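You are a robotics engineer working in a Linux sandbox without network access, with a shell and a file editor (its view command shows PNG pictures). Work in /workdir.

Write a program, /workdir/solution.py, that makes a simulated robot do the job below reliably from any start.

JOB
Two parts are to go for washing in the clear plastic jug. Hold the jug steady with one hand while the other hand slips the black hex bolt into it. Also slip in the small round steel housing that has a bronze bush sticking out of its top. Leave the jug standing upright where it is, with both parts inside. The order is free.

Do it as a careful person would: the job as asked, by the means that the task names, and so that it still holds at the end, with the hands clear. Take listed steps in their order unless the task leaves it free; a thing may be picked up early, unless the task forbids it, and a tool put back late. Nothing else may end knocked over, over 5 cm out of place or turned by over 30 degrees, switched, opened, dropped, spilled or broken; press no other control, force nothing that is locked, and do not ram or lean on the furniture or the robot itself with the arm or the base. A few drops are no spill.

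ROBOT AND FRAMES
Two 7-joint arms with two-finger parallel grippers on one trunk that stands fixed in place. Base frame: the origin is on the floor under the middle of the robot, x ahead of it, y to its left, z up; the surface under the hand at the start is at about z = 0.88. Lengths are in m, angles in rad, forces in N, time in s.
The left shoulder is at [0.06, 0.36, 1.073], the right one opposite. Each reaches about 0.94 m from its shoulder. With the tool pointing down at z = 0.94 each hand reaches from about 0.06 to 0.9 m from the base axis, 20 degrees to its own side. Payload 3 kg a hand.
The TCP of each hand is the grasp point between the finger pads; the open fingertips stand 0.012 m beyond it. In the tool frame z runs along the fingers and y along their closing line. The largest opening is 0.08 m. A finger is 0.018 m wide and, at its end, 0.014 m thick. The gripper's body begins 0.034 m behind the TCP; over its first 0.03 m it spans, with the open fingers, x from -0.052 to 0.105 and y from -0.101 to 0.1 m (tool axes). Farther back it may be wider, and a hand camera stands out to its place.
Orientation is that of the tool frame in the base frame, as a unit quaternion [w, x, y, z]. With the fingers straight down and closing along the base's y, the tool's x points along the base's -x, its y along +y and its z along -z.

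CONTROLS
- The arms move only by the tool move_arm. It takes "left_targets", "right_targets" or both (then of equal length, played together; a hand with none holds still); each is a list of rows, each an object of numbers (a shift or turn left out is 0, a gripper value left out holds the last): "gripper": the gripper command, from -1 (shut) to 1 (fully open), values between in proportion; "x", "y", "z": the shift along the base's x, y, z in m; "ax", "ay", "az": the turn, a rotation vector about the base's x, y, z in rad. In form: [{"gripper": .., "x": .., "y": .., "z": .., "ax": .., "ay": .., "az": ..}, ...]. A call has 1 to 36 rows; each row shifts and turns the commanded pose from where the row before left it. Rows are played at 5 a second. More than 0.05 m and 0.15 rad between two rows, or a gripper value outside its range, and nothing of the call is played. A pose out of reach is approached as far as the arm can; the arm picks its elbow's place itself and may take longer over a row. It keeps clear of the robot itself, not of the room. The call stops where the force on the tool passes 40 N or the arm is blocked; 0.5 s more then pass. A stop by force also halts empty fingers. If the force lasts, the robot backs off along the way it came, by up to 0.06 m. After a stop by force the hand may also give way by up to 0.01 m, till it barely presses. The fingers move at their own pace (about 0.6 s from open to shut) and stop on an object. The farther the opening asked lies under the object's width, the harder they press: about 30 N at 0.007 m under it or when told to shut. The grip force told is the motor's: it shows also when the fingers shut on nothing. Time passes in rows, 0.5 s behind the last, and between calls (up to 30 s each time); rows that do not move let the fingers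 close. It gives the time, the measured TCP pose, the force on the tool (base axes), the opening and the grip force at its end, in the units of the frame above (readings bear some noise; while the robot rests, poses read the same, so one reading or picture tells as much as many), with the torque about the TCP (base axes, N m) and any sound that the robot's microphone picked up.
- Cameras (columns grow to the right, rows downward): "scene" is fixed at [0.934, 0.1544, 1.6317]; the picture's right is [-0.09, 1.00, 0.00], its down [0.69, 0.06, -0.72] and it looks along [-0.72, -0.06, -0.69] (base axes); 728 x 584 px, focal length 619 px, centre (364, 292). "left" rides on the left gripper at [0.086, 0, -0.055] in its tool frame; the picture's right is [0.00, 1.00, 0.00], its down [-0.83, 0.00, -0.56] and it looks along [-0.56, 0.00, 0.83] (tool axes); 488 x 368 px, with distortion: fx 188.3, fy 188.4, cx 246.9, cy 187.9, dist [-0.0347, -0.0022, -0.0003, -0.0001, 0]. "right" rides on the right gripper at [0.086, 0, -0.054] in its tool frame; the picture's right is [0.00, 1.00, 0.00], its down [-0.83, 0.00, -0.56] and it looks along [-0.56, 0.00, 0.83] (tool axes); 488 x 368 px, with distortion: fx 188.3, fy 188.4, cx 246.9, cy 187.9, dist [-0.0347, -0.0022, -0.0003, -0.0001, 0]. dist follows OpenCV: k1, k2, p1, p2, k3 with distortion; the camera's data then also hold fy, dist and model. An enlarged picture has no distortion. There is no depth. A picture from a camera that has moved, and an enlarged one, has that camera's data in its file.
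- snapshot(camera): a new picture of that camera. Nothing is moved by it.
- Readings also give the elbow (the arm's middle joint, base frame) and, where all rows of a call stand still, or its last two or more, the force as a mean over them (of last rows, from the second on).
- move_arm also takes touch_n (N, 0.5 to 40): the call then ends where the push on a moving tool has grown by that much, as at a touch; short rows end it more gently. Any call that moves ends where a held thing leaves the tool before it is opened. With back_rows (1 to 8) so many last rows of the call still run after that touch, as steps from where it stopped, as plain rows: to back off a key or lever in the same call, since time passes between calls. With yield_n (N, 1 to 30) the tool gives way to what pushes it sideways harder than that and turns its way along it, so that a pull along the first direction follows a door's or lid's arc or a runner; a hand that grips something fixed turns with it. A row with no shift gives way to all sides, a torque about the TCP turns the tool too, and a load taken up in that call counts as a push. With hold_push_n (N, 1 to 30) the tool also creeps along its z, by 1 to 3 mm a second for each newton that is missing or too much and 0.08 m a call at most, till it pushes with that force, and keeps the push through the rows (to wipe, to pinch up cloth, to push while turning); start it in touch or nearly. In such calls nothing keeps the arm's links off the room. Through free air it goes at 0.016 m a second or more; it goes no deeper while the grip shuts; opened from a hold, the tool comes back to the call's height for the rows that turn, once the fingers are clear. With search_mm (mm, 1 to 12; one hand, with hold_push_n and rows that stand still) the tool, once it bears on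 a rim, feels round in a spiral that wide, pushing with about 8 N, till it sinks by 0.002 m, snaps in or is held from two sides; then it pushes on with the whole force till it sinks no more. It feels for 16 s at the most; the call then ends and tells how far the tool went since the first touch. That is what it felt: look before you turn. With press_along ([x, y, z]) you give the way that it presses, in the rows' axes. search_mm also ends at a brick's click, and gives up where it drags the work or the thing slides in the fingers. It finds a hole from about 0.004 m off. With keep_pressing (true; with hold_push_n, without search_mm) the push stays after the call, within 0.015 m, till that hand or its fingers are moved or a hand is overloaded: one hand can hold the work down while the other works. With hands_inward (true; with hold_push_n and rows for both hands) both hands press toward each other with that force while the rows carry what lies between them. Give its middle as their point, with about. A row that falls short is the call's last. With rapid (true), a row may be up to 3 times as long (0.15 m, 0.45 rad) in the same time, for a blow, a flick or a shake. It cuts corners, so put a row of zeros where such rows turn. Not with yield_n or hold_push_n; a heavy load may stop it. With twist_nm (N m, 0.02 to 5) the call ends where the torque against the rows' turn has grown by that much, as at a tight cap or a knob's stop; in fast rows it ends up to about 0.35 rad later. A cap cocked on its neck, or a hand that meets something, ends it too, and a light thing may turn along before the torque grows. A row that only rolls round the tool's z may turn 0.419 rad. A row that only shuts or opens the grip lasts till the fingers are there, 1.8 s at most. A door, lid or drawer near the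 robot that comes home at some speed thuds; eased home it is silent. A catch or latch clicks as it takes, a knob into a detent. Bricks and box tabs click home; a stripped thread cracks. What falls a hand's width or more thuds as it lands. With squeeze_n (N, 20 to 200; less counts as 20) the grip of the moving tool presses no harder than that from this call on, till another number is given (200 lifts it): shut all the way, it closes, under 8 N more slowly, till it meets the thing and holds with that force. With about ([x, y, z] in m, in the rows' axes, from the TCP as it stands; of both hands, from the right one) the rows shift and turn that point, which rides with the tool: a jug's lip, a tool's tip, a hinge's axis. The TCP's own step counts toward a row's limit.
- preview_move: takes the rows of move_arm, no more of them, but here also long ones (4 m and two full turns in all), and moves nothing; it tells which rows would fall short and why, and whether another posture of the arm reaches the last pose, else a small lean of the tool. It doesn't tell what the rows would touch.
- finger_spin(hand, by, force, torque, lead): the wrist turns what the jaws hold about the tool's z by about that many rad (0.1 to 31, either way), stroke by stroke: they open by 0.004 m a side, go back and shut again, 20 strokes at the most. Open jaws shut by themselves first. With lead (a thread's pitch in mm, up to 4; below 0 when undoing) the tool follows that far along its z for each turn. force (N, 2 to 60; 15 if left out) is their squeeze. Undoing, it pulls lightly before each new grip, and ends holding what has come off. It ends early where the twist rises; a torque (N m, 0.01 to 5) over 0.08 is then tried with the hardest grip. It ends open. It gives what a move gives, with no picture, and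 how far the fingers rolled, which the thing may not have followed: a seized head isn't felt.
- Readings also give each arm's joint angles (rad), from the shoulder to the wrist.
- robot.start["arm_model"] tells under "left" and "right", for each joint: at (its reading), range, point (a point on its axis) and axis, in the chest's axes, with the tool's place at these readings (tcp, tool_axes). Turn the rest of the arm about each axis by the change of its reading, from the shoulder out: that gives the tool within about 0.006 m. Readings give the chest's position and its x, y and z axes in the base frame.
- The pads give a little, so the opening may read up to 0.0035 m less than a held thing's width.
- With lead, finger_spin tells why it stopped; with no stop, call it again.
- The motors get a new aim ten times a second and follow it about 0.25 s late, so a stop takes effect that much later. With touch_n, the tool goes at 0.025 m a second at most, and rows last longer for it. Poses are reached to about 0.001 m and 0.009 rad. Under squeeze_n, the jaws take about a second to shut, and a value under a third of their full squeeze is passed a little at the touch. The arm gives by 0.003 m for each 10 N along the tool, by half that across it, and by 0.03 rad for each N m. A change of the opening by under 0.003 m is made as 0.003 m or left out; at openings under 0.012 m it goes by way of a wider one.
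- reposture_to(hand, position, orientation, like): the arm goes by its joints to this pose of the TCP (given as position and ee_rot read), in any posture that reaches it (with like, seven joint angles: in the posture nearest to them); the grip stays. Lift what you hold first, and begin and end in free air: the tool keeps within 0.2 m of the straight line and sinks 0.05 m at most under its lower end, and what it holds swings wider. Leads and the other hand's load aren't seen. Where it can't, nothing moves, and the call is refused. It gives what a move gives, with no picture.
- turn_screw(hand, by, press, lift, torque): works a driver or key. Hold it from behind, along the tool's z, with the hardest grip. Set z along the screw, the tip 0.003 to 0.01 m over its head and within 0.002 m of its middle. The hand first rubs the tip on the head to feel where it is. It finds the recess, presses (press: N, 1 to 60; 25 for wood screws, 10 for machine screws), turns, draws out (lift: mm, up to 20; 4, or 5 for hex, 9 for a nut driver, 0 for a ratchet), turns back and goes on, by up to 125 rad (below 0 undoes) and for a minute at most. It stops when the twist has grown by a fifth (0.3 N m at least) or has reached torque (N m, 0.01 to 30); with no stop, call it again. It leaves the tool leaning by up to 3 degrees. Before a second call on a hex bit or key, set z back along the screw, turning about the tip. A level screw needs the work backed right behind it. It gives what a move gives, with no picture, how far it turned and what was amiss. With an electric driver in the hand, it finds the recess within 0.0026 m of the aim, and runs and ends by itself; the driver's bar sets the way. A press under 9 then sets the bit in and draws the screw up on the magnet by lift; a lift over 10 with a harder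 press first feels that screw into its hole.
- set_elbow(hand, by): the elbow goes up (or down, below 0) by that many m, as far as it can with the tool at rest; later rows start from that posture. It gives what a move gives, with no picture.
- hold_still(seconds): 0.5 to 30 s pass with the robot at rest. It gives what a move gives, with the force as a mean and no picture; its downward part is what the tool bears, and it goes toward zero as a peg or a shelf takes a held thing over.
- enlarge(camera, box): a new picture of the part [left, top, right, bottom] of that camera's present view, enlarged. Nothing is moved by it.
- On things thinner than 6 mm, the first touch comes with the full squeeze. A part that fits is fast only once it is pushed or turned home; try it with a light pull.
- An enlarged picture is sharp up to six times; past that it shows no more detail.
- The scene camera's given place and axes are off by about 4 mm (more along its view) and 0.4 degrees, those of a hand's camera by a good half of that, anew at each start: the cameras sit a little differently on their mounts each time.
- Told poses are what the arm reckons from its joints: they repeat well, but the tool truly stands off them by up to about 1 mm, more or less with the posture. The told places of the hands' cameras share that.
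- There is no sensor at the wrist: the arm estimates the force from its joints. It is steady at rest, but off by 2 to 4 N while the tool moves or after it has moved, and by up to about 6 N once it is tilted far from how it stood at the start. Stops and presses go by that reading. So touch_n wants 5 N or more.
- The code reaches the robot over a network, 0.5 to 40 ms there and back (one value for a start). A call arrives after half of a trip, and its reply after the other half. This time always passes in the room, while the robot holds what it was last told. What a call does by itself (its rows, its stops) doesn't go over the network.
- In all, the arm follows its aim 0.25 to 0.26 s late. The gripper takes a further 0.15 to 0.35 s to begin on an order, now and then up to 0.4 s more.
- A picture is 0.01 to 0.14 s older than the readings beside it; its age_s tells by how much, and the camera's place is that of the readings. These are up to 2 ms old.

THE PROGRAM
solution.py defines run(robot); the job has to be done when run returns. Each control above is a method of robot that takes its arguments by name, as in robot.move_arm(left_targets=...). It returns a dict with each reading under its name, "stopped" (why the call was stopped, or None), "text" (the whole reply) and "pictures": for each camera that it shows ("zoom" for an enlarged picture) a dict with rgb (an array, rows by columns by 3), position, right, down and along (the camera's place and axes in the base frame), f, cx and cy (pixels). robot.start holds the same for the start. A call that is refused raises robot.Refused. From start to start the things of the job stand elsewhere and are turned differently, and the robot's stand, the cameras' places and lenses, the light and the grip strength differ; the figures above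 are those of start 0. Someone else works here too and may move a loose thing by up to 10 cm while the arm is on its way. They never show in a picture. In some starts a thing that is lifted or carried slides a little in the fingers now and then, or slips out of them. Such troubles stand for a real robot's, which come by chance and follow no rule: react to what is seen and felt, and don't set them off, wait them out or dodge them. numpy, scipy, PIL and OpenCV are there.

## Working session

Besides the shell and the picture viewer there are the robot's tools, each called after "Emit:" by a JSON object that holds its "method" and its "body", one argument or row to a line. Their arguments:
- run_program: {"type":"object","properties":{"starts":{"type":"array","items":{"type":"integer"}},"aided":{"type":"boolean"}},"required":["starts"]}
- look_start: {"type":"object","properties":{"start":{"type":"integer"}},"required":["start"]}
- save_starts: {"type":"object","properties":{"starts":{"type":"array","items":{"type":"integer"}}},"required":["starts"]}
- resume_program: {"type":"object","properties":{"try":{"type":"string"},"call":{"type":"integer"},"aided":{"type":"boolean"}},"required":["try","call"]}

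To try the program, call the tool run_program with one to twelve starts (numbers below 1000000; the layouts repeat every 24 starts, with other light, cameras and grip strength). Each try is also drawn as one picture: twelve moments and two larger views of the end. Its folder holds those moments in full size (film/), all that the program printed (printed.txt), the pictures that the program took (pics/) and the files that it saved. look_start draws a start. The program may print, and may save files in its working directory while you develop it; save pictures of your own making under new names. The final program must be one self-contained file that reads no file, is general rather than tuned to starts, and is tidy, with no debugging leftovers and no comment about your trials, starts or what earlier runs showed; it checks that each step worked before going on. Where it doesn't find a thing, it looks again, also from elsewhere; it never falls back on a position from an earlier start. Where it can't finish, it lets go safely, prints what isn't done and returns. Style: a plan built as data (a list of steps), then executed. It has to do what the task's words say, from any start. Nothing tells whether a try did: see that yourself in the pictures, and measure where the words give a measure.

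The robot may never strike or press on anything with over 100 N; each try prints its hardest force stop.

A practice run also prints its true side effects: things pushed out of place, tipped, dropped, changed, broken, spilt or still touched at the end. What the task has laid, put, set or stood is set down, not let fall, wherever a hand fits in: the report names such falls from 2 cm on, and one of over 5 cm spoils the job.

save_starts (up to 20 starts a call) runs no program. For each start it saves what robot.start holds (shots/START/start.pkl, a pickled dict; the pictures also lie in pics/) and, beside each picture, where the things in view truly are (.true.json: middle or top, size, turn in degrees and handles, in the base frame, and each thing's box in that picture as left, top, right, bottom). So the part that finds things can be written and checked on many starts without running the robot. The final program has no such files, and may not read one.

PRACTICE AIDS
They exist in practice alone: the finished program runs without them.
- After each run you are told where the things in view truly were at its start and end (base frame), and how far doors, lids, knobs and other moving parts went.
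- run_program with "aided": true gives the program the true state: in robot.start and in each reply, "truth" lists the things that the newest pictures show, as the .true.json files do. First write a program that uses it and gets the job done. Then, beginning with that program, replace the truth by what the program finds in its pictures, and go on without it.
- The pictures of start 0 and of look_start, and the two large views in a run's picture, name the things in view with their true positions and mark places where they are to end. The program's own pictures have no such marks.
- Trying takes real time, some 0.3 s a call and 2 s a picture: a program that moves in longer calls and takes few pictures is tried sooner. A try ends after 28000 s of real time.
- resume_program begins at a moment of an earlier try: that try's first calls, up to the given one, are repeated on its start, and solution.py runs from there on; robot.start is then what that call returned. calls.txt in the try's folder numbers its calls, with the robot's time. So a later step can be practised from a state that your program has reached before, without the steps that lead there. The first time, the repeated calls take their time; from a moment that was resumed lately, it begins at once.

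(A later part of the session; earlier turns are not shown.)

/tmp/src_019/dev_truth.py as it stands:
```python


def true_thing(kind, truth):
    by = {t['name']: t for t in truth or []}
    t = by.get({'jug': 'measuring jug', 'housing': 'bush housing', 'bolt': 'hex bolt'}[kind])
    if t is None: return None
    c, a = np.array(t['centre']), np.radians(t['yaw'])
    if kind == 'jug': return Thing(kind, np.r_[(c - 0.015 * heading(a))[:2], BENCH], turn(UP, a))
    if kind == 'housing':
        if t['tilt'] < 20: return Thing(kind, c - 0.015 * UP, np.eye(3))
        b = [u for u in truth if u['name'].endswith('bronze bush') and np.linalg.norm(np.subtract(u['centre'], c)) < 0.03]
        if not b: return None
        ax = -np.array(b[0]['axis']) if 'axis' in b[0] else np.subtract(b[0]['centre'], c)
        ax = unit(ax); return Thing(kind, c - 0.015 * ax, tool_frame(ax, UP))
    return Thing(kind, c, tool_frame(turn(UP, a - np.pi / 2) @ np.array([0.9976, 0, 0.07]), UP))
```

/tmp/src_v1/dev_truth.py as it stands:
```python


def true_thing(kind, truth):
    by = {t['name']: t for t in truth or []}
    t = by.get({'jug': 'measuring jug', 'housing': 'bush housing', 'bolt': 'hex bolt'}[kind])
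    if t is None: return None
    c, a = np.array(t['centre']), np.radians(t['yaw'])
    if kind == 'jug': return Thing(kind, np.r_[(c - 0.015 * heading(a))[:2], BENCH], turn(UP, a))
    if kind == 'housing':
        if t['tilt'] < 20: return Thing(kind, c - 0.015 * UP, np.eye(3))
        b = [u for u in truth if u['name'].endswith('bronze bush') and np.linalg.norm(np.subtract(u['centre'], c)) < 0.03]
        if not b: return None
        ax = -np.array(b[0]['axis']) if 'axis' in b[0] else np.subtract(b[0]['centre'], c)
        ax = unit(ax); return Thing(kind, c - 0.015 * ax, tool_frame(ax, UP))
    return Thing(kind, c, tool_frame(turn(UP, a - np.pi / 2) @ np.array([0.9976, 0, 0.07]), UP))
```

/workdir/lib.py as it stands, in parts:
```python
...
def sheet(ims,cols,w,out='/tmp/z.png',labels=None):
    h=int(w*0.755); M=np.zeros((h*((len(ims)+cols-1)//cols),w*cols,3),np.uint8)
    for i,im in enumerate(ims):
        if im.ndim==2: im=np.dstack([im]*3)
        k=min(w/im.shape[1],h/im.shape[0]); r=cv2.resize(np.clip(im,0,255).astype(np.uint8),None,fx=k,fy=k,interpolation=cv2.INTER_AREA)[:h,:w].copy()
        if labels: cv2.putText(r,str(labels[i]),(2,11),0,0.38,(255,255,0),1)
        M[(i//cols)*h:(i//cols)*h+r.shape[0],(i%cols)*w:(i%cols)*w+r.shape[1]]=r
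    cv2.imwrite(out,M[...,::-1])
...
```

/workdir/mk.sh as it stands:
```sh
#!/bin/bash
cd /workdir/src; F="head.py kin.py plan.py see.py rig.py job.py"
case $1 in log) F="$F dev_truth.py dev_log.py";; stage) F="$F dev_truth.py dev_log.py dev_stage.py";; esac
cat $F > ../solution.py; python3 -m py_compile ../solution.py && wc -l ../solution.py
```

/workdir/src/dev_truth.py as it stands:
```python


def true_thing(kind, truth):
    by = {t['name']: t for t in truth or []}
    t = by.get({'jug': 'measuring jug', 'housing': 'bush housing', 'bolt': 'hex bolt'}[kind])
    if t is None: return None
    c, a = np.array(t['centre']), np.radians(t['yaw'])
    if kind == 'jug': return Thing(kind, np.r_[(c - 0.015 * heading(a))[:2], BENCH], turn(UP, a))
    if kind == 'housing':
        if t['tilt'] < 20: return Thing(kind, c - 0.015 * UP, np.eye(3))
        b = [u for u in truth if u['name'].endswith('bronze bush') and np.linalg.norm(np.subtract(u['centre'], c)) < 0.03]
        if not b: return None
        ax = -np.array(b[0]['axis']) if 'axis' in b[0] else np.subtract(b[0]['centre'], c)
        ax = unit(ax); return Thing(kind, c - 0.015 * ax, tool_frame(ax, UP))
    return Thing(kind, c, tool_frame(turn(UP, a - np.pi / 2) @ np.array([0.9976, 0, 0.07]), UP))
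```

View /workdir/runs/021_start114/film.png

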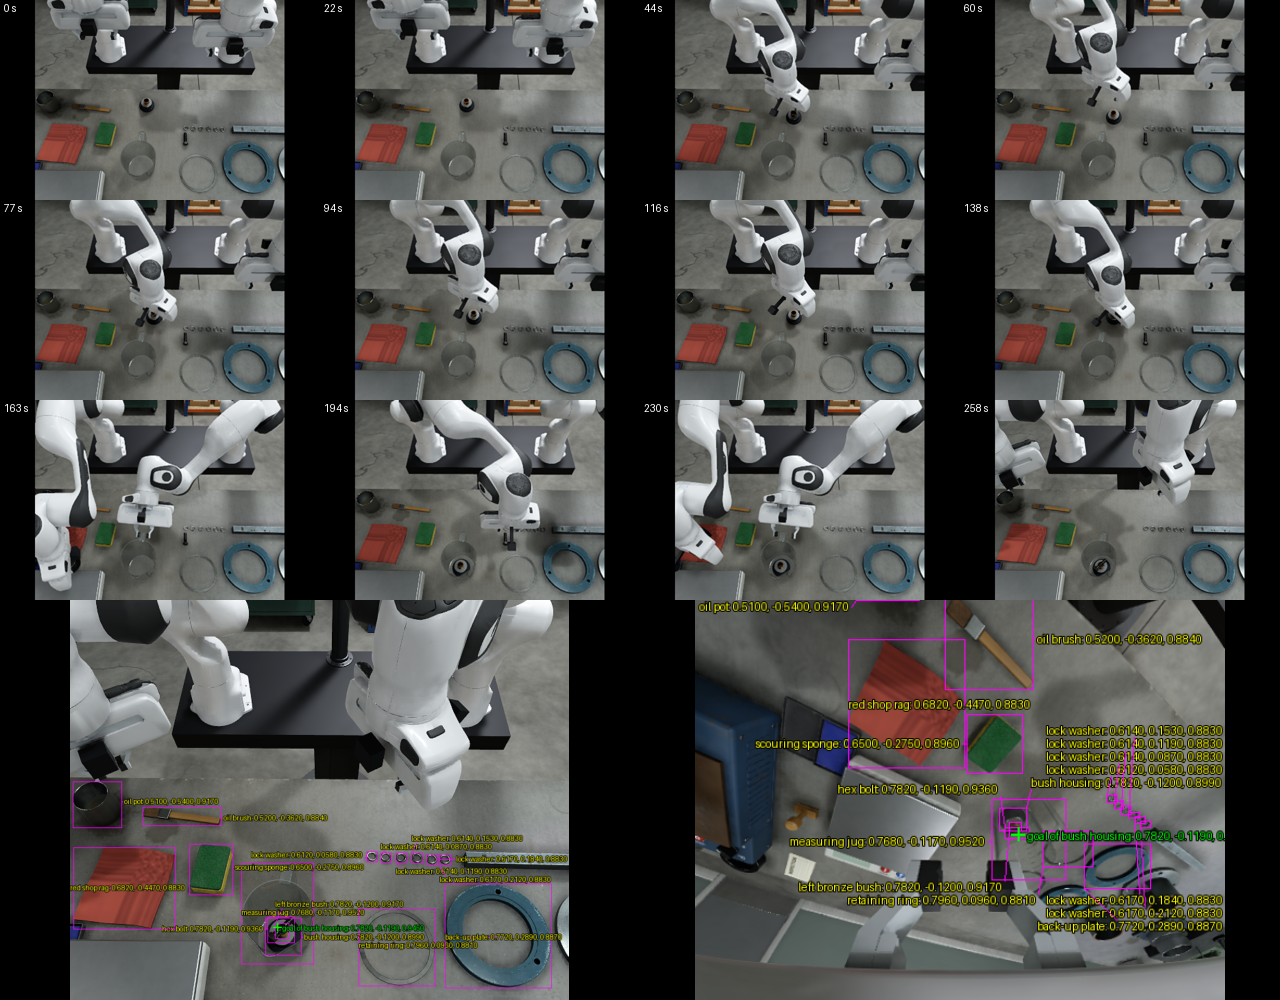

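```bash
cd /workdir; sed -n 20,75p runs/021_start114/calls.txt | awk '{printf "%s:%s:%s ", $1,$2,$4}'; echo; ls runs/021_start114/pics | grep png | head -70 | tr '\n' ' '; cp solution.py good_021.txt
```

```text
20:39.6:move_arm 21:39.6:enlarge 22:41.3:move_arm 23:43.8:move_arm 24:45.5:move_arm 25:46.5:hold_still 26:46.5:snapshot 27:46.9:snapshot 28:47.1:snapshot 29:52.8:enlarge 30:53.5:enlarge 31:54.3:enlarge 32:60.3:reposture_to 33:61.3:reposture_to 34:62.4:move_arm 35:62.5:enlarge 36:64.3:move_arm 37:65.6:move_arm 38:65.6:enlarge 39:69.0:move_arm 40:70.8:move_arm 41:71.9:move_arm 42:74.5:hold_still 43:75.5:move_arm 44:77.4:move_arm 45:78.9:move_arm 46:80.0:move_arm 47:81.1:hold_still 48:81.1:snapshot 49:81.5:snapshot 50:81.6:snapshot 51:86.8:enlarge 52:87.5:enlarge 53:88.3:enlarge 54:94.3:reposture_to 55:95.3:reposture_to 56:96.5:move_arm 57:96.5:enlarge 58:98.4:move_arm 59:99.7:move_arm 60:99.7:enlarge 61:103.1:move_arm 62:104.8:move_arm 63:106.6:move_arm 64:109.1:hold_still 65:110.1:move_arm 66:112.0:move_arm 67:113.5:move_arm 68:114.7:move_arm 69:115.7:hold_still 70:115.7:snapshot 71:116.1:snapshot 72:116.3:snapshot 73:121.9:enlarge 74:122.5:enlarge 75:123.3:enlarge 
000_left.png 000_right.png 000_scene.png 002_scene.png 003_left.png 004_right.png 005_zoom.png 006_zoom.png 007_zoom.png 008_zoom.png 010_zoom.png 011_zoom.png 012_zoom.png 014_zoom.png 015_zoom.png 022_zoom.png 025_zoom.png 031_scene.png 032_left.png 033_right.png 034_zoom.png 036_zoom.png 037_zoom.png 042_zoom.png 046_zoom.png 058_scene.png 059_left.png 060_right.png 061_zoom.png 063_zoom.png 064_zoom.png 069_zoom.png 073_zoom.png 085_scene.png 086_left.png 087_right.png 088_zoom.png 090_zoom.png 091_zoom.png 096_zoom.png 099_zoom.png 111_zoom.png 117_zoom.png 126_zoom.png 127_zoom.png 133_zoom.png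 147_zoom.png 150_zoom.png 165_zoom.png 170_zoom.png 177_zoom.png 178_zoom.png 184_zoom.png 193_zoom.png 
```

```bash
cd /workdir; cat > /tmp/s.py <<'EOF'
exec(open('/workdir/lib.py').read())
d=sys.argv[1]; names=sys.argv[2:]
sheet([cv2.imread(f'runs/{d}/pics/{n}.png')[...,::-1] for n in names],4,260,labels=names)
EOF
python3 /tmp/s.py 021_start114 022_zoom 025_zoom 033_right 036_zoom 042_zoom 046_zoom 069_zoom 073_zoom
```

```text
(no output)
```

View /tmp/z.png

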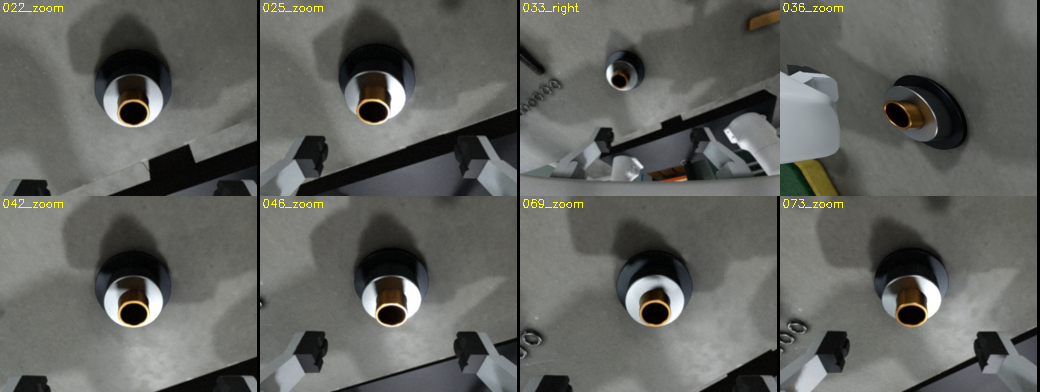

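Emit:
{"method": "run_program", "body": {
  "starts": [116,117,118,119,120,121,122,123]
}}

```text
start 116: the program ran to its end; ended at 114 s after 69 calls; force stops 0; side effects: none; picture: runs/022_start116/film.png
truly, at the start (base frame, m): measuring jug middle [0.513, -0.172, 0.952], turned -4.0 degrees; hex bolt middle [0.612, 0.002, 0.888], turned 89.0 degrees; bush housing middle [0.477, 0.225, 0.895], turned -30.0 degrees; left bronze bush middle [0.477, 0.225, 0.913], slid to 0.0 (shut 0.0, open 0.016); long shaft key middle [0.574, 0.348, 0.893], turned 89.0 degrees; lock washer middle [0.567, 0.162, 0.883], turned 147.0 degrees; lock washer middle [0.567, 0.134, 0.883], turned 178.0 degrees; lock washer middle [0.565, 0.103, 0.883], turned -142.0 degrees; scouring sponge middle [0.6, -0.325, 0.896]
truly, at the end (base frame, m): measuring jug middle [0.513, -0.178, 0.952], turned 0.0 degrees; hex bolt middle [0.534, -0.198, 0.917], turned 117.0 degrees; bush housing middle [0.498, -0.178, 0.899], turned -59.0 degrees; scouring sponge middle [0.6, -0.325, 0.896]; lock washer middle [0.564, 0.037, 0.883], turned 22.0 degrees; lock washer middle [0.564, 0.069, 0.883], turned 75.0 degrees; lock washer middle [0.562, 0.008, 0.883], turned -35.0 degrees; lock washer middle [0.565, 0.103, 0.883], turned -142.0 degrees; lock washer middle [0.567, 0.134, 0.883], turned 178.0 degrees; lock washer middle [0.567, 0.162, 0.883], turned 147.0 degrees; red shop rag middle [0.632, -0.497, 0.883], its own corners [[0.705, -0.586, 0.883], [0.72, -0.429, 0.883], [0.564, -0.411, 0.886], [0.548, -0.567, 0.883]], 100% lying open; left bronze bush middle [0.498, -0.178, 0.917], slid to 0.0 (shut 0.0, open 0.016); oil brush middle [0.47, -0.412,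 0.884], turned -98.0 degrees; retaining ring middle [0.746, 0.046, 0.881], turned 90.0 degrees; check scale middle [0.913, -0.43, 0.914], turned 90.0 degrees; back-up plate middle [0.722, 0.239, 0.887], turned 90.0 degrees
truly, parts that move: left bronze bush slides from 0 (shut) to 16 (open) mm: 0 at the start, 0 to 0 on the way, 0 at the end
The housing is in the jug.
The bolt is in the jug.

start 117: the program ran to its end; ended at 114 s after 70 calls; force stops 0; side effects: none; picture: runs/022_start117/film.png
truly, at the start (base frame, m): measuring jug middle [0.45, -0.122, 0.952], turned 102.0 degrees; hex bolt middle [0.562, 0.052, 0.888], turned 89.0 degrees; bush housing middle [0.413, 0.191, 0.895], turned -7.0 degrees; scouring sponge middle [0.55, -0.275, 0.896]; lock washer middle [0.517, 0.212, 0.883], turned 147.0 degrees; left bronze bush middle [0.413, 0.191, 0.913], slid to 0.0 (shut 0.0, open 0.016); lock washer middle [0.517, 0.184, 0.883], turned 178.0 degrees; back-up plate middle [0.672, 0.289, 0.887], turned 90.0 degrees; lock washer middle [0.514, 0.153, 0.883], turned -142.0 degrees; lock washer middle [0.514, 0.119, 0.883], turned 75.0 degrees; lock washer middle [0.514, 0.087, 0.883], turned 22.0 degrees; red shop rag middle [0.582, -0.447, 0.883], its own corners [[0.655, -0.536, 0.883], [0.67, -0.379, 0.883], [0.514, -0.361, 0.886], [0.498, -0.517, 0.883]], 100% lying open; oil brush middle [0.42, -0.362, 0.884], turned -98.0 degrees
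truly, at the end (base frame, m): measuring jug middle [0.45, -0.122, 0.952], turned 102.0 degrees; hex bolt middle [0.443, -0.128, 0.936], turned 62.0 degrees; bush housing middle [0.448, -0.127, 0.899], turned -37.0 degrees; lock washer middle [0.514, 0.153, 0.883], turned -142.0 degrees; lock washer middle [0.517, 0.184, 0.883], turned 178.0 degrees; lock washer middle [0.514, 0.119, 0.883], turned 75.0 degrees; scouring sponge middle [0.55, -0.275, 0.896]; lock washer middle [0.517, 0.212, 0.883], turned 147.0 degrees; lock washer middle [0.514, 0.087, 0.883], turned 22.0 degrees; lock washer middle [0.512, 0.057, 0.883], turned -35.0 degrees; red shop rag middle [0.582, -0.447, 0.883], its own corners [[0.655, -0.536, 0.883], [0.67, -0.379, 0.883], [0.514, -0.361, 0.886], [0.498, -0.517, 0.883]], 100% lying open; retaining ring middle [0.696, 0.096, 0.881], turned 90.0 degrees; check scale middle [0.863, -0.38, 0.914], turned 90.0 degrees; back-up plate middle [0.672, 0.289, 0.887], turned 90.0 degrees; oil brush middle [0.42, -0.362, 0.884], turned -98.0 degrees; ink pad middle [0.72, -0.579, 0.888], turned -180.0 degrees
truly, parts that move: left bronze bush slides from 0 (shut) to 16 (open) mm: 0 at the start, 0 to 0 on the way, 0 at the end
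The housing is in the jug.
The bolt is in the jug.

start 118: the program ran to its end; ended at 201 s after 127 calls; force stops 0; side effects: none; picture: runs/022_start118/film.png
truly, at the start (base frame, m): measuring jug middle [0.523, -0.118, 0.952], turned 6.0 degrees; hex bolt middle [0.612, 0.002, 0.888], turned 89.0 degrees; bush housing middle [0.454, 0.089, 0.895], turned 37.0 degrees; long shaft key middle [0.574, 0.348, 0.893], turned 89.0 degrees; lock washer middle [0.567, 0.162, 0.883], turned 147.0 degrees; lock washer middle [0.567, 0.134, 0.883], turned 178.0 degrees; left bronze bush middle [0.454, 0.089, 0.913], slid to 0.0 (shut 0.0, open 0.016); back-up plate middle [0.722, 0.239, 0.887], turned 90.0 degrees; lock washer middle [0.565, 0.103, 0.883], turned -142.0 degrees; lock washer middle [0.564, 0.069, 0.883], turned 75.0 degrees; lock washer middle [0.564, 0.037, 0.883], turned 22.0 degrees; lock washer middle [0.562, 0.008, 0.883], turned -35.0 degrees; flanged taper bushing middle [0.728, 0.45, 0.919], turned 90.0 degrees; retaining ring middle [0.746, 0.046, 0.881], turned 90.0 degrees
truly, at the end (base frame, m): measuring jug middle [0.525, -0.119, 0.952], turned 1.0 degrees; hex bolt middle [0.483, -0.101, 0.913], turned 58.0 degrees; bush housing middle [0.512, -0.115, 0.899], turned 5.0 degrees; scouring sponge middle [0.6, -0.325, 0.896]; lock washer middle [0.567, 0.162, 0.883], turned 147.0 degrees; lock washer middle [0.567, 0.134, 0.883], turned 178.0 degrees; lock washer middle [0.565, 0.103, 0.883], turned -142.0 degrees; lock washer middle [0.564, 0.069, 0.883], turned 75.0 degrees; left bronze bush middle [0.512, -0.115, 0.917], slid to 0.0 (shut 0.0, open 0.016); lock washer middle [0.564, 0.037, 0.883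], turned 22.0 degrees; lock washer middle [0.562, 0.008, 0.883], turned -35.0 degrees; back-up plate middle [0.722, 0.239, 0.887], turned 90.0 degrees; long shaft key middle [0.574, 0.348, 0.893], turned 89.0 degrees; retaining ring middle [0.746, 0.046, 0.881], turned 90.0 degrees; oil brush middle [0.47, -0.412, 0.884], turned -98.0 degrees; red shop rag middle [0.632, -0.497, 0.883], its own corners [[0.705, -0.586, 0.883], [0.72, -0.429, 0.883], [0.564, -0.411, 0.886], [0.548, -0.567, 0.883]], 100% lying open
truly, parts that move: left bronze bush slides from 0 (shut) to 16 (open) mm: 0 at the start, 0 to 0 on the way, 0 at the end
Planning anew: the left hand met something on its way into the jug.
Planning anew: the right hand missed the jug.
The housing is in the jug.
The bolt is in the jug.

start 119: the program ran to its end; ended at 174 s after 110 calls; force stops 0; side effects: none; picture: runs/022_start119/film.png
truly, at the start (base frame, m): measuring jug middle [0.79, -0.221, 0.952], turned -5.0 degrees; hex bolt middle [0.612, 0.002, 0.888], turned 89.0 degrees; bush housing middle [0.402, 0.096, 0.895], turned -37.0 degrees; scouring sponge middle [0.6, -0.325, 0.896]; oil brush middle [0.47, -0.412, 0.884], turned -98.0 degrees; red shop rag middle [0.632, -0.497, 0.883], its own corners [[0.704, -0.586, 0.883], [0.72, -0.429, 0.883], [0.564, -0.412, 0.886], [0.548, -0.568, 0.883]], 100% lying open; lock washer middle [0.565, 0.103, 0.883], turned -142.0 degrees; lock washer middle [0.567, 0.133, 0.883], turned 178.0 degrees; lock washer middle [0.567, 0.161, 0.883], turned 147.0 degrees; lock washer middle [0.564, 0.069, 0.883], turned 75.0 degrees; left bronze bush middle [0.402, 0.096, 0.913], slid to 0.0 (shut 0.0, open 0.016);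 lock washer middle [0.564, 0.037, 0.883], turned 22.0 degrees; lock washer middle [0.562, 0.007, 0.883], turned -35.0 degrees; oil pot middle [0.46, -0.59, 0.917], turned 90.0 degrees
truly, at the end (base frame, m): measuring jug middle [0.788, -0.221, 0.952], turned -3.0 degrees; hex bolt middle [0.747, -0.245, 0.905], turned -139.0 degrees; bush housing middle [0.776, -0.227, 0.899], turned -95.0 degrees; red shop rag middle [0.632, -0.497, 0.883], its own corners [[0.704, -0.586, 0.883], [0.72, -0.429, 0.883], [0.564, -0.412, 0.886], [0.548, -0.568, 0.883]], 100% lying open; lock washer middle [0.567, 0.161, 0.883], turned 147.0 degrees; lock washer middle [0.567, 0.133, 0.883], turned 178.0 degrees; scouring sponge middle [0.6, -0.325, 0.896]; lock washer middle [0.565, 0.103, 0.883], turned -142.0 degrees; back-up plate middle [0.722, 0.239, 0.887], turned 90.0 degrees; lock washer middle [0.564, 0.069, 0.883], turned 75.0 degrees; lock washer middle [0.564, 0.037, 0.883], turned 22.0 degrees; retaining ring middle [0.746, 0.046, 0.881], turned 90.0 degrees; lock washer middle [0.562, 0.007, 0.883], turned -35.0 degrees; oil brush middle [0.47, -0.412, 0.884], turned -98.0 degrees; oil pot middle [0.46, -0.59, 0.917], turned 90.0 degrees; long shaft key middle [0.574, 0.348, 0.893], turned 89.0 degrees
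truly, parts that move: left bronze bush slides from 0 (shut) to 16 (open) mm: 0 at the start, 0 to 0 on the way, 0 at the end; scale tare key slides from 0 (shut) to 2 (open) mm: -0 at the start, -0 to -0 on the way, -0 at the end; scale power key slides from 0 (shut) to 2 (open) mm: -0 at the start, -0 to -0 on the way, -0 at the end
The housing is in the jug.
The bolt is in the jug.

start 120: the program ran to its end; ended at 137 s after 84 calls; force stops 0; side effects: none; picture: runs/022_start120/film.png
truly, at the start (base frame, m): measuring jug middle [0.415, 0.005, 0.952], turned -175.0 degrees; hex bolt middle [0.562, 0.102, 0.888], turned 89.0 degrees; bush housing middle [0.371, 0.277, 0.895], turned -12.0 degrees; left bronze bush middle [0.371, 0.277, 0.913], slid to 0.0 (shut 0.0, open 0.016); long shaft key middle [0.524, 0.448, 0.893], turned 89.0 degrees; lock washer middle [0.517, 0.261, 0.883], turned 147.0 degrees; lock washer middle [0.517, 0.233, 0.883], turned 178.0 degrees; scouring sponge middle [0.55, -0.225, 0.896]; lock washer middle [0.515, 0.203, 0.883], turned -142.0 degrees; back-up plate middle [0.672, 0.339, 0.887], turned 90.0 degrees
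truly, at the end (base frame, m): measuring jug middle [0.414, 0.003, 0.952], turned -174.0 degrees; hex bolt middle [0.428, 0.0, 0.936], turned 75.0 degrees; bush housing middle [0.426, 0.001, 0.899], turned -30.0 degrees; scouring sponge middle [0.55, -0.225, 0.896]; left bronze bush middle [0.426, 0.001, 0.917], slid to 0.0 (shut 0.0, open 0.016); lock washer middle [0.517, 0.261, 0.883], turned 147.0 degrees; lock washer middle [0.517, 0.233, 0.883], turned 178.0 degrees; lock washer middle [0.515, 0.203, 0.883], turned -142.0 degrees; lock washer middle [0.514, 0.169, 0.883], turned 75.0 degrees; lock washer middle [0.514, 0.137, 0.883], turned 22.0 degrees; lock washer middle [0.512, 0.107, 0.883], turned -35.0 degrees; oil brush middle [0.42, -0.312, 0.884], turned -98.0 degrees; long shaft key middle [0.524, 0.448, 0.893], turned 89.0 degrees; back-up plate middle [0.672, 0.339, 0.887], turned 90.0 degrees; retaining ring middle [0.696, 0.146, 0.881], turned 90.0 degrees; red shop rag middle [0.582, -0.397, 0.883], its own corners [[0.654, -0.486, 0.883], [0.67, -0.329, 0.883], [0.514, -0.312, 0.886], [0.498, -0.468, 0.883]], 100% lying open
truly, parts that move: left bronze bush slides from 0 (shut) to 16 (open) mm: 0 at the start, 0 to 0 on the way, 0 at the end
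Planning anew: the right hand does not see the housing in its place.
The housing is in the jug.
The bolt is in the jug.

start 121: the program ran to its end; ended at 155 s after 95 calls; force stops 0; side effects: none; picture: runs/022_start121/film.png
truly, at the start (base frame, m): measuring jug middle [0.767, -0.138, 0.952], turned -160.0 degrees; hex bolt middle [0.562, 0.052, 0.888], turned 89.0 degrees; bush housing middle [0.408, 0.183, 0.895], turned 135.0 degrees; lock washer middle [0.517, 0.212, 0.883], turned 147.0 degrees; lock washer middle [0.517, 0.184, 0.883], turned 178.0 degrees; back-up plate middle [0.672, 0.289, 0.887], turned 90.0 degrees; left bronze bush middle [0.408, 0.183, 0.913], slid to 0.0 (shut 0.0, open 0.016); lock washer middle [0.514, 0.153, 0.883], turned -142.0 degrees; lock washer middle [0.514, 0.119, 0.883], turned 75.0 degrees; long shaft key middle [0.524, 0.398, 0.893], turned 89.0 degrees; lock washer middle [0.514, 0.087, 0.883], turned 22.0 degrees; retaining ring middle [0.696, 0.096, 0.881], turned 90.0 degrees; lock washer middle [0.512, 0.057, 0.883], turned -35.0 degrees; scouring sponge middle [0.55, -0.275, 0.896]; oil brush middle [0.42, -0.362, 0.884], turned -98.0 degrees
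truly, at the end (base frame, m): measuring jug middle [0.767, -0.137, 0.952], turned -162.0 degrees; hex bolt middle [0.807, -0.164, 0.91], turned -140.0 degrees; bush housing middle [0.78, -0.128, 0.899], turned 165.0 degrees; scouring sponge middle [0.55, -0.275, 0.896]; retaining ring middle [0.696, 0.096, 0.881], turned 90.0 degrees; red shop rag middle [0.582, -0.447, 0.883], its own corners [[0.655, -0.536, 0.883], [0.67, -0.379, 0.883], [0.514, -0.361, 0.886], [0.498, -0.517, 0.883]], 100% lying open; lock washer middle [0.512, 0.057, 0.883], turned -35.0 degrees; lock washer middle [0.514, 0.087, 0.883], turned 22.0 degrees; oil brush middle [0.42, -0.362, 0.884], turned -98.0 degrees; lock washer middle [0.514, 0.119, 0.883], turned 75.0 degrees; lock washer middle [0.514, 0.153, 0.883], turned -142.0 degrees; left bronze bush middle [0.78, -0.128, 0.917], slid to 0.0 (shut 0.0, open 0.016); lock washer middle [0.517, 0.184, 0.883], turned 178.0 degrees; oil pot middle [0.41, -0.54, 0.917], turned 90.0 degrees; lock washer middle [0.517, 0.212, 0.883], turned 147.0 degrees; back-up plate middle [0.672, 0.289, 0.887], turned 90.0 degrees
truly, parts that move: left bronze bush slides from 0 (shut) to 16 (open) mm: 0 at the start, 0 to 0 on the way, 0 at the end; scale tare key slides from 0 (shut) to 2 (open) mm: -0 at the start, -0 to -0 on the way, -0 at the end; scale power key slides from 0 (shut) to 2 (open) mm: -0 at the start, -0 to -0 on the way, -0 at the end
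Planning anew: the housing has slipped from the left hand.
The housing is in the jug.
The bolt is in the jug.

start 122: the program ran to its end; ended at 153 s after 97 calls; force stops 0; side effects: none; picture: runs/022_start122/film.png
truly, at the start (base frame, m): measuring jug middle [0.719, -0.045, 0.952], turned -180.0 degrees; hex bolt middle [0.562, 0.052, 0.888], turned 89.0 degrees; bush housing middle [0.421, -0.103, 0.895], turned 100.0 degrees; scouring sponge middle [0.55, -0.275, 0.896]; lock washer middle [0.517, 0.183, 0.883], turned 178.0 degrees; lock washer middle [0.517, 0.211, 0.883], turned 147.0 degrees; lock washer middle [0.515, 0.153, 0.883], turned -142.0 degrees; back-up plate middle [0.672, 0.289, 0.887], turned 90.0 degrees; lock washer middle [0.514, 0.119, 0.883], turned 75.0 degrees; lock washer middle [0.514, 0.087, 0.883], turned 22.0 degrees; left bronze bush middle [0.421, -0.103, 0.913], slid to 0.0 (shut 0.0, open 0.016); retaining ring middle [0.696, 0.096, 0.881], turned 90.0 degrees; lock washer middle [0.512, 0.057, 0.883], turned -35.0 degrees; oil brush middle [0.42, -0.362, 0.884], turned -98.0 degrees; red shop rag middle [0.582, -0.447, 0.883], its own corners [[0.654, -0.536, 0.883], [0.67, -0.379, 0.883], [0.514, -0.362, 0.886], [0.498, -0.518, 0.883]], 100% lying open; long shaft key middle [0.524, 0.398, 0.893], turned 89.0 degrees
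truly, at the end (base frame, m): measuring jug middle [0.719, -0.045, 0.952], turned -180.0 degrees; hex bolt middle [0.733, -0.045, 0.936], turned 45.0 degrees; bush housing middle [0.733, -0.043, 0.899], turned 160.0 degrees; lock washer middle [0.515, 0.153, 0.883], turned -142.0 degrees; lock washer middle [0.517, 0.183, 0.883], turned 178.0 degrees; lock washer middle [0.514, 0.119, 0.883], turned 75.0 degrees; scouring sponge middle [0.55, -0.275, 0.896]; lock washer middle [0.517, 0.211, 0.883], turned 147.0 degrees; lock washer middle [0.514, 0.087, 0.883], turned 22.0 degrees; lock washer middle [0.512, 0.057, 0.883], turned -35.0 degrees; red shop rag middle [0.582, -0.447, 0.883], its own corners [[0.654, -0.536, 0.883], [0.67, -0.379, 0.883], [0.514, -0.362, 0.886], [0.498, -0.518, 0.883]], 100% lying open; retaining ring middle [0.696, 0.096, 0.881], turned 90.0 degrees; check scale middle [0.862, -0.38, 0.914], turned 90.0 degrees; back-up plate middle [0.672, 0.289, 0.887], turned 90.0 degrees; left bronze bush middle [0.733, -0.043, 0.917], slid to 0.0 (shut 0.0, open 0.016); oil brush middle [0.42, -0.362, 0.884], turned -98.0 degrees
truly, parts that move: left bronze bush slides from 0 (shut) to 16 (open) mm: 0 at the start, 0 to 0 on the way, 0 at the end; scale tare key slides from 0 (shut) to 2 (open) mm: -0 at the start, -0 to -0 on the way, -0 at the end
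The housing is in the jug.
The bolt is in the jug.

start 123: the program ran to its end; ended at 195 s after 116 calls; force stops 0; side effects: none; picture: runs/022_start123/film.png
truly, at the start (base frame, m): measuring jug middle [0.669, -0.044, 0.952], turned 17.0 degrees; hex bolt middle [0.612, 0.102, 0.888], turned 89.0 degrees; bush housing middle [0.428, 0.266, 0.895], turned -170.0 degrees; left bronze bush middle [0.428, 0.266, 0.913], slid to 0.0 (shut 0.0, open 0.016)
truly, at the end (base frame, m): measuring jug middle [0.672, -0.045, 0.952], turned 17.0 degrees; hex bolt middle [0.68, -0.062, 0.892], turned -31.0 degrees; bush housing middle [0.644, -0.04, 0.912], turned -164.0 degrees; red shop rag middle [0.632, -0.397, 0.883], its own corners [[0.704, -0.486, 0.883], [0.72, -0.329, 0.883], [0.564, -0.312, 0.886], [0.548, -0.468, 0.883]], 100% lying open; lock washer middle [0.564, 0.137, 0.883], turned 22.0 degrees; lock washer middle [0.564, 0.169, 0.883], turned 75.0 degrees; lock washer middle [0.562, 0.107, 0.883], turned -35.0 degrees; lock washer middle [0.565, 0.203, 0.883], turned -142.0 degrees; retaining ring middle [0.746, 0.146, 0.881], turned 90.0 degrees; degreaser spray middle [0.45, -0.63, 0.992], turned 70.0 degrees; lock washer middle [0.567, 0.233, 0.883], turned 178.0 degrees; oil pot middle [0.46, -0.49, 0.917], turned 90.0 degrees; lock washer middle [0.567, 0.261, 0.883], turned 147.0 degrees; ink pad middle [0.77, -0.53, 0.888], turned 180.0 degrees; left bronze bush middle [0.63, -0.049, 0.904], slid to 0.0 (shut 0.0, open 0.016); heater yoke middle [0.864, -0.74, 1.095], turned to 0.0 degrees (shut 0.0, open 110.0)
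truly, parts that move: left bronze bush slides from 0 (shut) to 16 (open) mm: 0 at the start, 0 to 0 on the way, 0 at the end; heater yoke turns from 0 (shut) to 110 (open) degrees: 0 at the start, 0 to 0 on the way, 0 at the end
Planning anew: the housing has slipped from the left hand.
Planning anew: the left hand met something on its way to the housing.
The housing is in the jug.
The bolt is in the jug.
```

View /workdir/runs/022_start118/film.png

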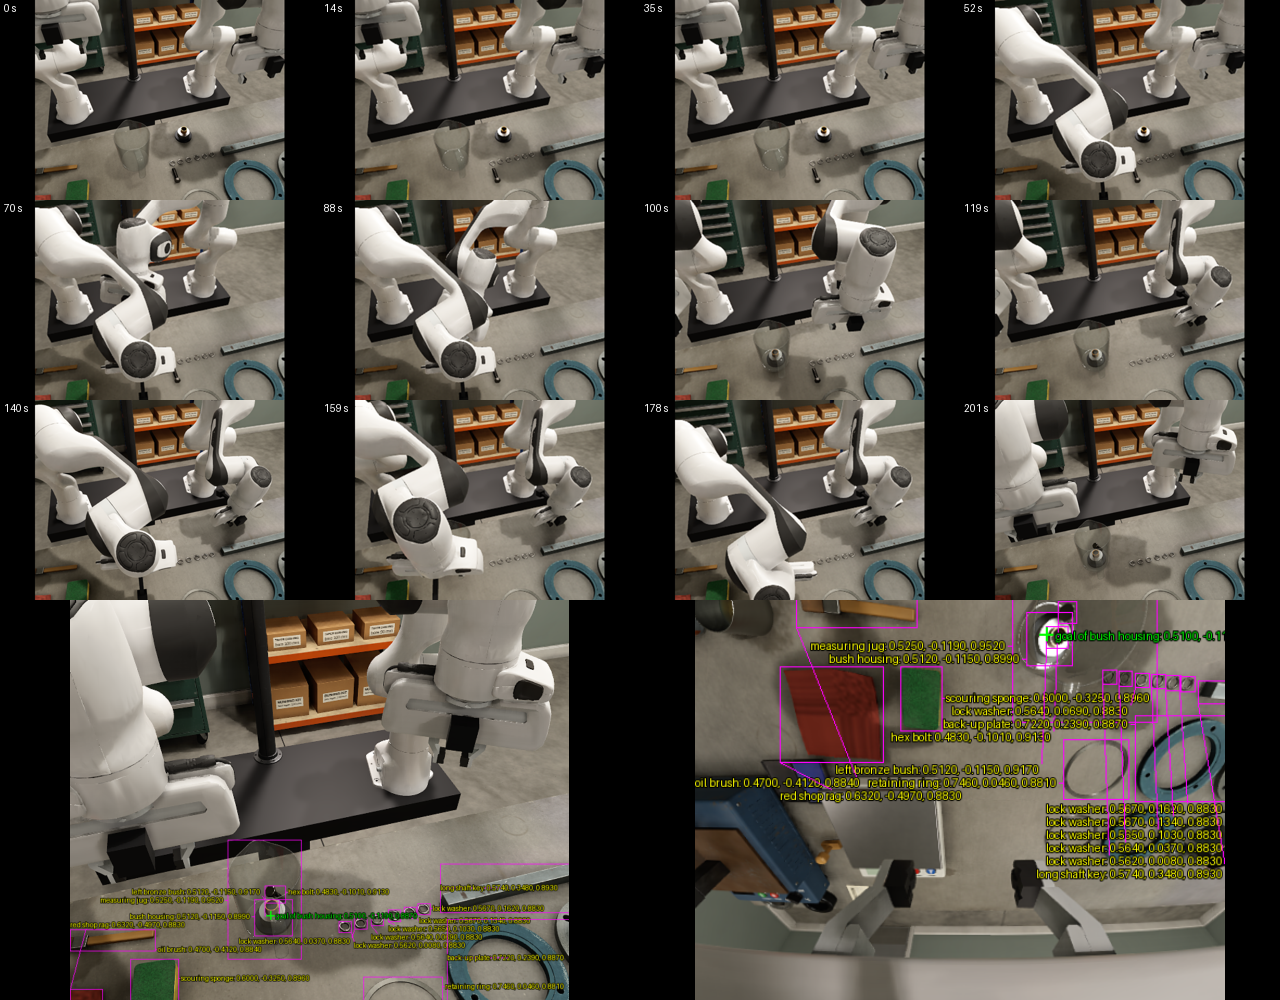

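```bash
cd /workdir; ./mk.sh log; sed -n 30,127p runs/022_start118/calls.txt | awk '{printf "%s:%s:%s ", $1,int($2),substr($4,1,3)}'
```

```text
1852 ../solution.py
30:58:mov 31:59:enl 32:62:mov 33:64:mov 34:66:mov 35:68:rep 36:69:rep 37:69:enl 38:69:enl 39:71:mov 40:74:mov 41:75:mov 42:80:rep 43:80:enl 44:80:enl 45:82:mov 46:86:mov 47:87:mov 48:89:mov 49:89:enl 50:90:rep 51:92:rep 52:93:mov 53:95:mov 54:97:rep 55:98:rep 56:100:rep 57:101:rep 58:102:mov 59:103:enl 60:105:mov 61:106:mov 62:106:enl 63:110:mov 64:111:mov 65:112:mov 66:115:rep 67:116:rep 68:118:rep 69:119:rep 70:121:rep 71:122:rep 72:124:mov 73:124:enl 74:126:rep 75:128:mov 76:128:enl 77:129:mov 78:132:mov 79:135:mov 80:137:mov 81:138:mov 82:139:hol 83:139:sna 84:140:sna 85:140:sna 86:142:enl 87:143:enl 88:143:enl 89:144:enl 90:147:rep 91:148:mov 92:148:sna 93:149:sna 94:149:sna 95:151:enl 96:152:enl 97:153:enl 98:154:enl 99:159:rep 100:160:rep 101:161:mov 102:161:enl 103:164:rep 104:166:rep 105:168:rep 106:170:mov 107:170:enl 108:172:mov 109:175:mov 110:177:mov 111:180:rep 112:181:rep 113:184:rep 114:184:enl 115:184:enl 116:185:mov 117:189:mov 118:190:mov 119:192:mov 120:192:enl 121:193:rep 122:195:rep 123:197:mov 124:198:mov 125:199:rep 126:201:rep 127:201:enl 
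```

Emit:
{"method": "run_program", "body": {
  "starts": [118,123,109],
  "aided": true
}}

```text
start 118: the program ran to its end; ended at 228 s after 145 calls; force stops 0; side effects: none; picture: runs/023_start118/film.png
truly, at the start (base frame, m): measuring jug middle [0.523, -0.118, 0.952], turned 6.0 degrees; hex bolt middle [0.612, 0.002, 0.888], turned 89.0 degrees; bush housing middle [0.454, 0.089, 0.895], turned 37.0 degrees; long shaft key middle [0.574, 0.348, 0.893], turned 89.0 degrees; lock washer middle [0.567, 0.162, 0.883], turned 147.0 degrees; lock washer middle [0.567, 0.134, 0.883], turned 178.0 degrees; left bronze bush middle [0.454, 0.089, 0.913], slid to 0.0 (shut 0.0, open 0.016); back-up plate middle [0.722, 0.239, 0.887], turned 90.0 degrees; lock washer middle [0.565, 0.103, 0.883], turned -142.0 degrees; lock washer middle [0.564, 0.069, 0.883], turned 75.0 degrees; lock washer middle [0.564, 0.037, 0.883], turned 22.0 degrees; lock washer middle [0.562, 0.008, 0.883], turned -35.0 degrees; flanged taper bushing middle [0.728, 0.45, 0.919], turned 90.0 degrees; retaining ring middle [0.746, 0.046, 0.881], turned 90.0 degrees
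truly, at the end (base frame, m): measuring jug middle [0.523, -0.119, 0.952], turned 1.0 degrees; hex bolt middle [0.48, -0.104, 0.9], turned 157.0 degrees; bush housing middle [0.507, -0.117, 0.899], turned 59.0 degrees; scouring sponge middle [0.6, -0.325, 0.896]; lock washer middle [0.567, 0.162, 0.883], turned 147.0 degrees; lock washer middle [0.567, 0.134, 0.883], turned 178.0 degrees; lock washer middle [0.565, 0.103, 0.883], turned -142.0 degrees; left bronze bush middle [0.507, -0.117, 0.917], slid to 0.0 (shut 0.0, open 0.016); lock washer middle [0.564, 0.069, 0.883], turned 75.0 degrees; lock washer middle [0.564, 0.037, 0.883], turned 22.0 degrees; lock washer middle [0.562, 0.008, 0.883], turned -35.0 degrees; long shaft key middle [0.574, 0.348, 0.893], turned 89.0 degrees; oil brush middle [0.47, -0.412, 0.884], turned -98.0 degrees; red shop rag middle [0.632, -0.497, 0.883], its own corners [[0.705, -0.586, 0.883], [0.72, -0.429, 0.883], [0.564, -0.411, 0.886], [0.548, -0.567, 0.883]], 100% lying open; back-up plate middle [0.722, 0.239, 0.887], turned 90.0 degrees
truly, parts that move: left bronze bush slides from 0 (shut) to 16 (open) mm: 0 at the start, 0 to 0 on the way, 0 at the end
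housing has slipped from left hand.
left hand met something on its way into jug.
right hand missed jug.
cpu 81 real 350 MB 544 finished True

start 123: the program ran to its end; ended at 153 s after 97 calls; force stops 0; side effects: none; picture: runs/023_start123/film.png
truly, at the start (base frame, m): measuring jug middle [0.669, -0.044, 0.952], turned 17.0 degrees; hex bolt middle [0.612, 0.102, 0.888], turned 89.0 degrees; bush housing middle [0.428, 0.266, 0.895], turned -170.0 degrees; left bronze bush middle [0.428, 0.266, 0.913], slid to 0.0 (shut 0.0, open 0.016)
truly, at the end (base frame, m): measuring jug middle [0.671, -0.045, 0.952], turned 17.0 degrees; hex bolt middle [0.624, -0.053, 0.896], turned -7.0 degrees; bush housing middle [0.662, -0.04, 0.899], turned -157.0 degrees; red shop rag middle [0.632, -0.397, 0.883], its own corners [[0.704, -0.486, 0.883], [0.72, -0.329, 0.883], [0.564, -0.312, 0.886], [0.548, -0.468, 0.883]], 100% lying open; lock washer middle [0.564, 0.137, 0.883], turned 22.0 degrees; lock washer middle [0.564, 0.169, 0.883], turned 75.0 degrees; lock washer middle [0.562, 0.107, 0.883], turned -35.0 degrees; lock washer middle [0.565, 0.203, 0.883], turned -142.0 degrees; retaining ring middle [0.746, 0.146, 0.881], turned 90.0 degrees; degreaser spray middle [0.45, -0.63, 0.992], turned 70.0 degrees; lock washer middle [0.567, 0.233, 0.883], turned 178.0 degrees; left bronze bush middle [0.662, -0.04, 0.917], slid to 0.0 (shut 0.0, open 0.016); oil pot middle [0.46, -0.49, 0.917], turned 90.0 degrees; lock washer middle [0.567, 0.261, 0.883], turned 147.0 degrees; ink pad middle [0.77, -0.53, 0.888], turned 180.0 degrees; heater yoke middle [0.864, -0.74, 1.095], turned to 0.0 degrees (shut 0.0, open 110.0)
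truly, parts that move: left bronze bush slides from 0 (shut) to 16 (open) mm: 0 at the start, 0 to 0 on the way, 0 at the end; heater yoke turns from 0 (shut) to 110 (open) degrees: 0 at the start, 0 to 0 on the way, 0 at the end
housing has slipped from left hand.
cpu 54 real 252 MB 438 finished True

start 109: the program ran to its end; ended at 339 s after 197 calls; force stops 0; side effects: none; picture: runs/023_start109/film.png
truly, at the start (base frame, m): measuring jug middle [0.751, -0.2, 0.952], turned -176.0 degrees; hex bolt middle [0.562, 0.002, 0.888], turned 89.0 degrees; bush housing middle [0.394, 0.212, 0.895], turned -22.0 degrees; lock washer middle [0.517, 0.134, 0.883], turned 178.0 degrees; lock washer middle [0.515, 0.103, 0.883], turned -142.0 degrees; left bronze bush middle [0.394, 0.212, 0.913], slid to 0.0 (shut 0.0, open 0.016); lock washer middle [0.517, 0.162, 0.883], turned 147.0 degrees; lock washer middle [0.514, 0.069, 0.883], turned 75.0 degrees; lock washer middle [0.514, 0.037, 0.883], turned 22.0 degrees; lock washer middle [0.512, 0.007, 0.883], turned -35.0 degrees; back-up plate middle [0.672, 0.239, 0.887], turned 90.0 degrees; retaining ring middle [0.696, 0.046, 0.881], turned 90.0 degrees; long shaft key middle [0.524, 0.348, 0.893], turned 89.0 degrees; scouring sponge middle [0.55, -0.325, 0.896]
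truly, at the end (base frame, m): measuring jug middle [0.75, -0.201, 0.952], turned -174.0 degrees; hex bolt middle [0.786, -0.226, 0.91], turned 40.0 degrees; bush housing middle [0.758, -0.193, 0.899], turned -141.0 degrees; retaining ring middle [0.696, 0.046, 0.881], turned 90.0 degrees; red shop rag middle [0.582, -0.497, 0.883], its own corners [[0.655, -0.586, 0.883], [0.67, -0.429, 0.883], [0.514, -0.411, 0.886], [0.498, -0.567, 0.883]], 100% lying open; scouring sponge middle [0.55, -0.325, 0.896]; lock washer middle [0.514, 0.037, 0.883], turned 22.0 degrees; lock washer middle [0.514, 0.069, 0.883], turned 75.0 degrees; lock washer middle [0.512, 0.007, 0.883], turned -35.0 degrees; lock washer middle [0.515, 0.103, 0.883], turned -142.0 degrees; lock washer middle [0.517, 0.134, 0.883], turned 178.0 degrees; check scale middle [0.863, -0.43, 0.914], turned 90.0 degrees; lock washer middle [0.517, 0.162, 0.883], turned 147.0 degrees; ink pad middle [0.72, -0.629, 0.888], turned -180.0 degrees; back-up plate middle [0.672, 0.239, 0.887], turned 90.0 degrees; oil brush middle [0.42, -0.412, 0.884], turned -98.0 degrees
truly, parts that move: left bronze bush slides from 0 (shut) to 16 (open) mm: 0 at the start, 0 to 0 on the way, 0 at the end; scale tare key slides from 0 (shut) to 2 (open) mm: -0 at the start, -0 to -0 on the way, -0 at the end; scale power key slides from 0 (shut) to 2 (open) mm: -0 at the start, -0 to -0 on the way, -0 at the end
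left hand has no free way.
left hand has no free way.
housing has slipped from right hand.
housing is not where it was.
housing is not where it was.
housing has slipped from right hand.
cpu 99 real 501 MB 482 finished True
```

```bash
cd /workdir; ./mk.sh; sed -n '/slip_in left/,$p' runs/023_start118/log.txt | grep -v "confirm\|see bolt\|see housing\|cpu" | cut -c1-250 | sed -n '/met something/,$p' | head -5; echo ...; grep -n -B7 "met something" runs/023_start118/log.txt | cut -c1-330; grep -B10 -A16 "missed the jug" runs/023_start118/log.txt | grep -v confirm | cut -c1-200
```

```text
1774 ../solution.py
Planning anew: the left hand met something on its way into the jug.
[106s c60] plan
[106s c60] slip_in left
      see jug drop d0.26 0.47 err 1 0 off 1 at [ 0.508 -0.119  0.88 ] [1.   0.08 0.  ] c63
     filled True
...
51-      see housing left d0.20 0.82 err 4 0 off 3 at [0.475 0.026 0.88 ] [0. 0. 1.] c47
52-      see housing left d0.16 0.80 err 4 0 off 4 at [0.475 0.026 0.88 ] [0. 0. 1.] c50
53-[93s c50] take left housing pos[0.475 0.026 0.905] z[ 0.22 -0.13 -0.97] w0.049 c0.3
54-      truth bush housing [0.472, 0.028, 0.895] 32.0 0 after move_arm
55-     width 0.0477 30.9
56-[100s c53] slip_in left
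57-      see jug drop d0.28 0.47 err 2 1 off 7 at [ 0.509 -0.12   0.88 ] [1.   0.08 0.  ] c57
58:Planning anew: the left hand met something on its way into the jug.
[136s c80] take left bolt pos[0.612 0.003 0.896] z[-0.25 -0.05 -0.97] w0.012 c2.2
      truth hex bolt [0.612, 0.003, 0.888] 102.0 85 after move_arm
     width 0.0112 31.0
[142s c83] stand_by left pos[ 0.596 -0.111  0.992] z[-0.5   0.07 -0.87] w0.022 c0.5 pos[ 0.501 -0.105  1.027] z[ 0.33 -0.58 -0.74] w0.000 c1.0
[148s c87] hold right pos[ 0.596 -0.111  0.992] z[-0.5   0.07 -0.87] w0.022 c0.5
      see jug right d0.36 0.49 err 6 0 off 1 at [ 0.502 -0.12   0.88 ] [1.   0.07 0.  ] c91
      see jug right d0.28 0.51 err 8 2 off 6 at [ 0.5   -0.121  0.88 ] [1.  0.1 0. ] c94
[158s c95] take right jug pos[ 0.587 -0.114  0.992] z[-0.49  0.07 -0.87] w0.022 c0.5
      truth measuring jug [0.522, -0.118, 0.953] 0.0 1 after move_arm
      truth bush housing [0.506, -0.118, 0.9] 58.0 1 after move_arm
Planning anew: the right hand missed the jug.
[167s c99] plan
     ['find'] 0.0s cpu
[167s c99] find ['jug']
      see jug right d0.28 0.46 err 8 13 off 2 at [ 0.499 -0.119  0.88 ] [ 0.97 -0.23  0.  ] c104
      see jug scene d0.84 0.36 err 392 164 off 393 at [0.774 0.168 0.88 ] [-0.96 -0.28  0.  ] c105
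      see jug right d0.35 0.34 err 100 86 off 88 at [ 0.41  -0.093  0.88 ] [ 0.06 -1.    0.  ] c106
      see jug scene d0.90 0.31 err 441 107 off 434 at [0.727 0.263 0.88 ] [-0.29 -0.96  0.  ] c107
[168s c107] look_over
      see jug right d0.38 0.56 err 8 1 off 3 at [ 0.499 -0.119  0.88 ] [1.   0.02 0.  ] c113
      see jug scene d0.85 0.38 err 395 158 off 393 at [0.771 0.175 0.88 ] [-0.93 -0.37  0.  ] c114
```

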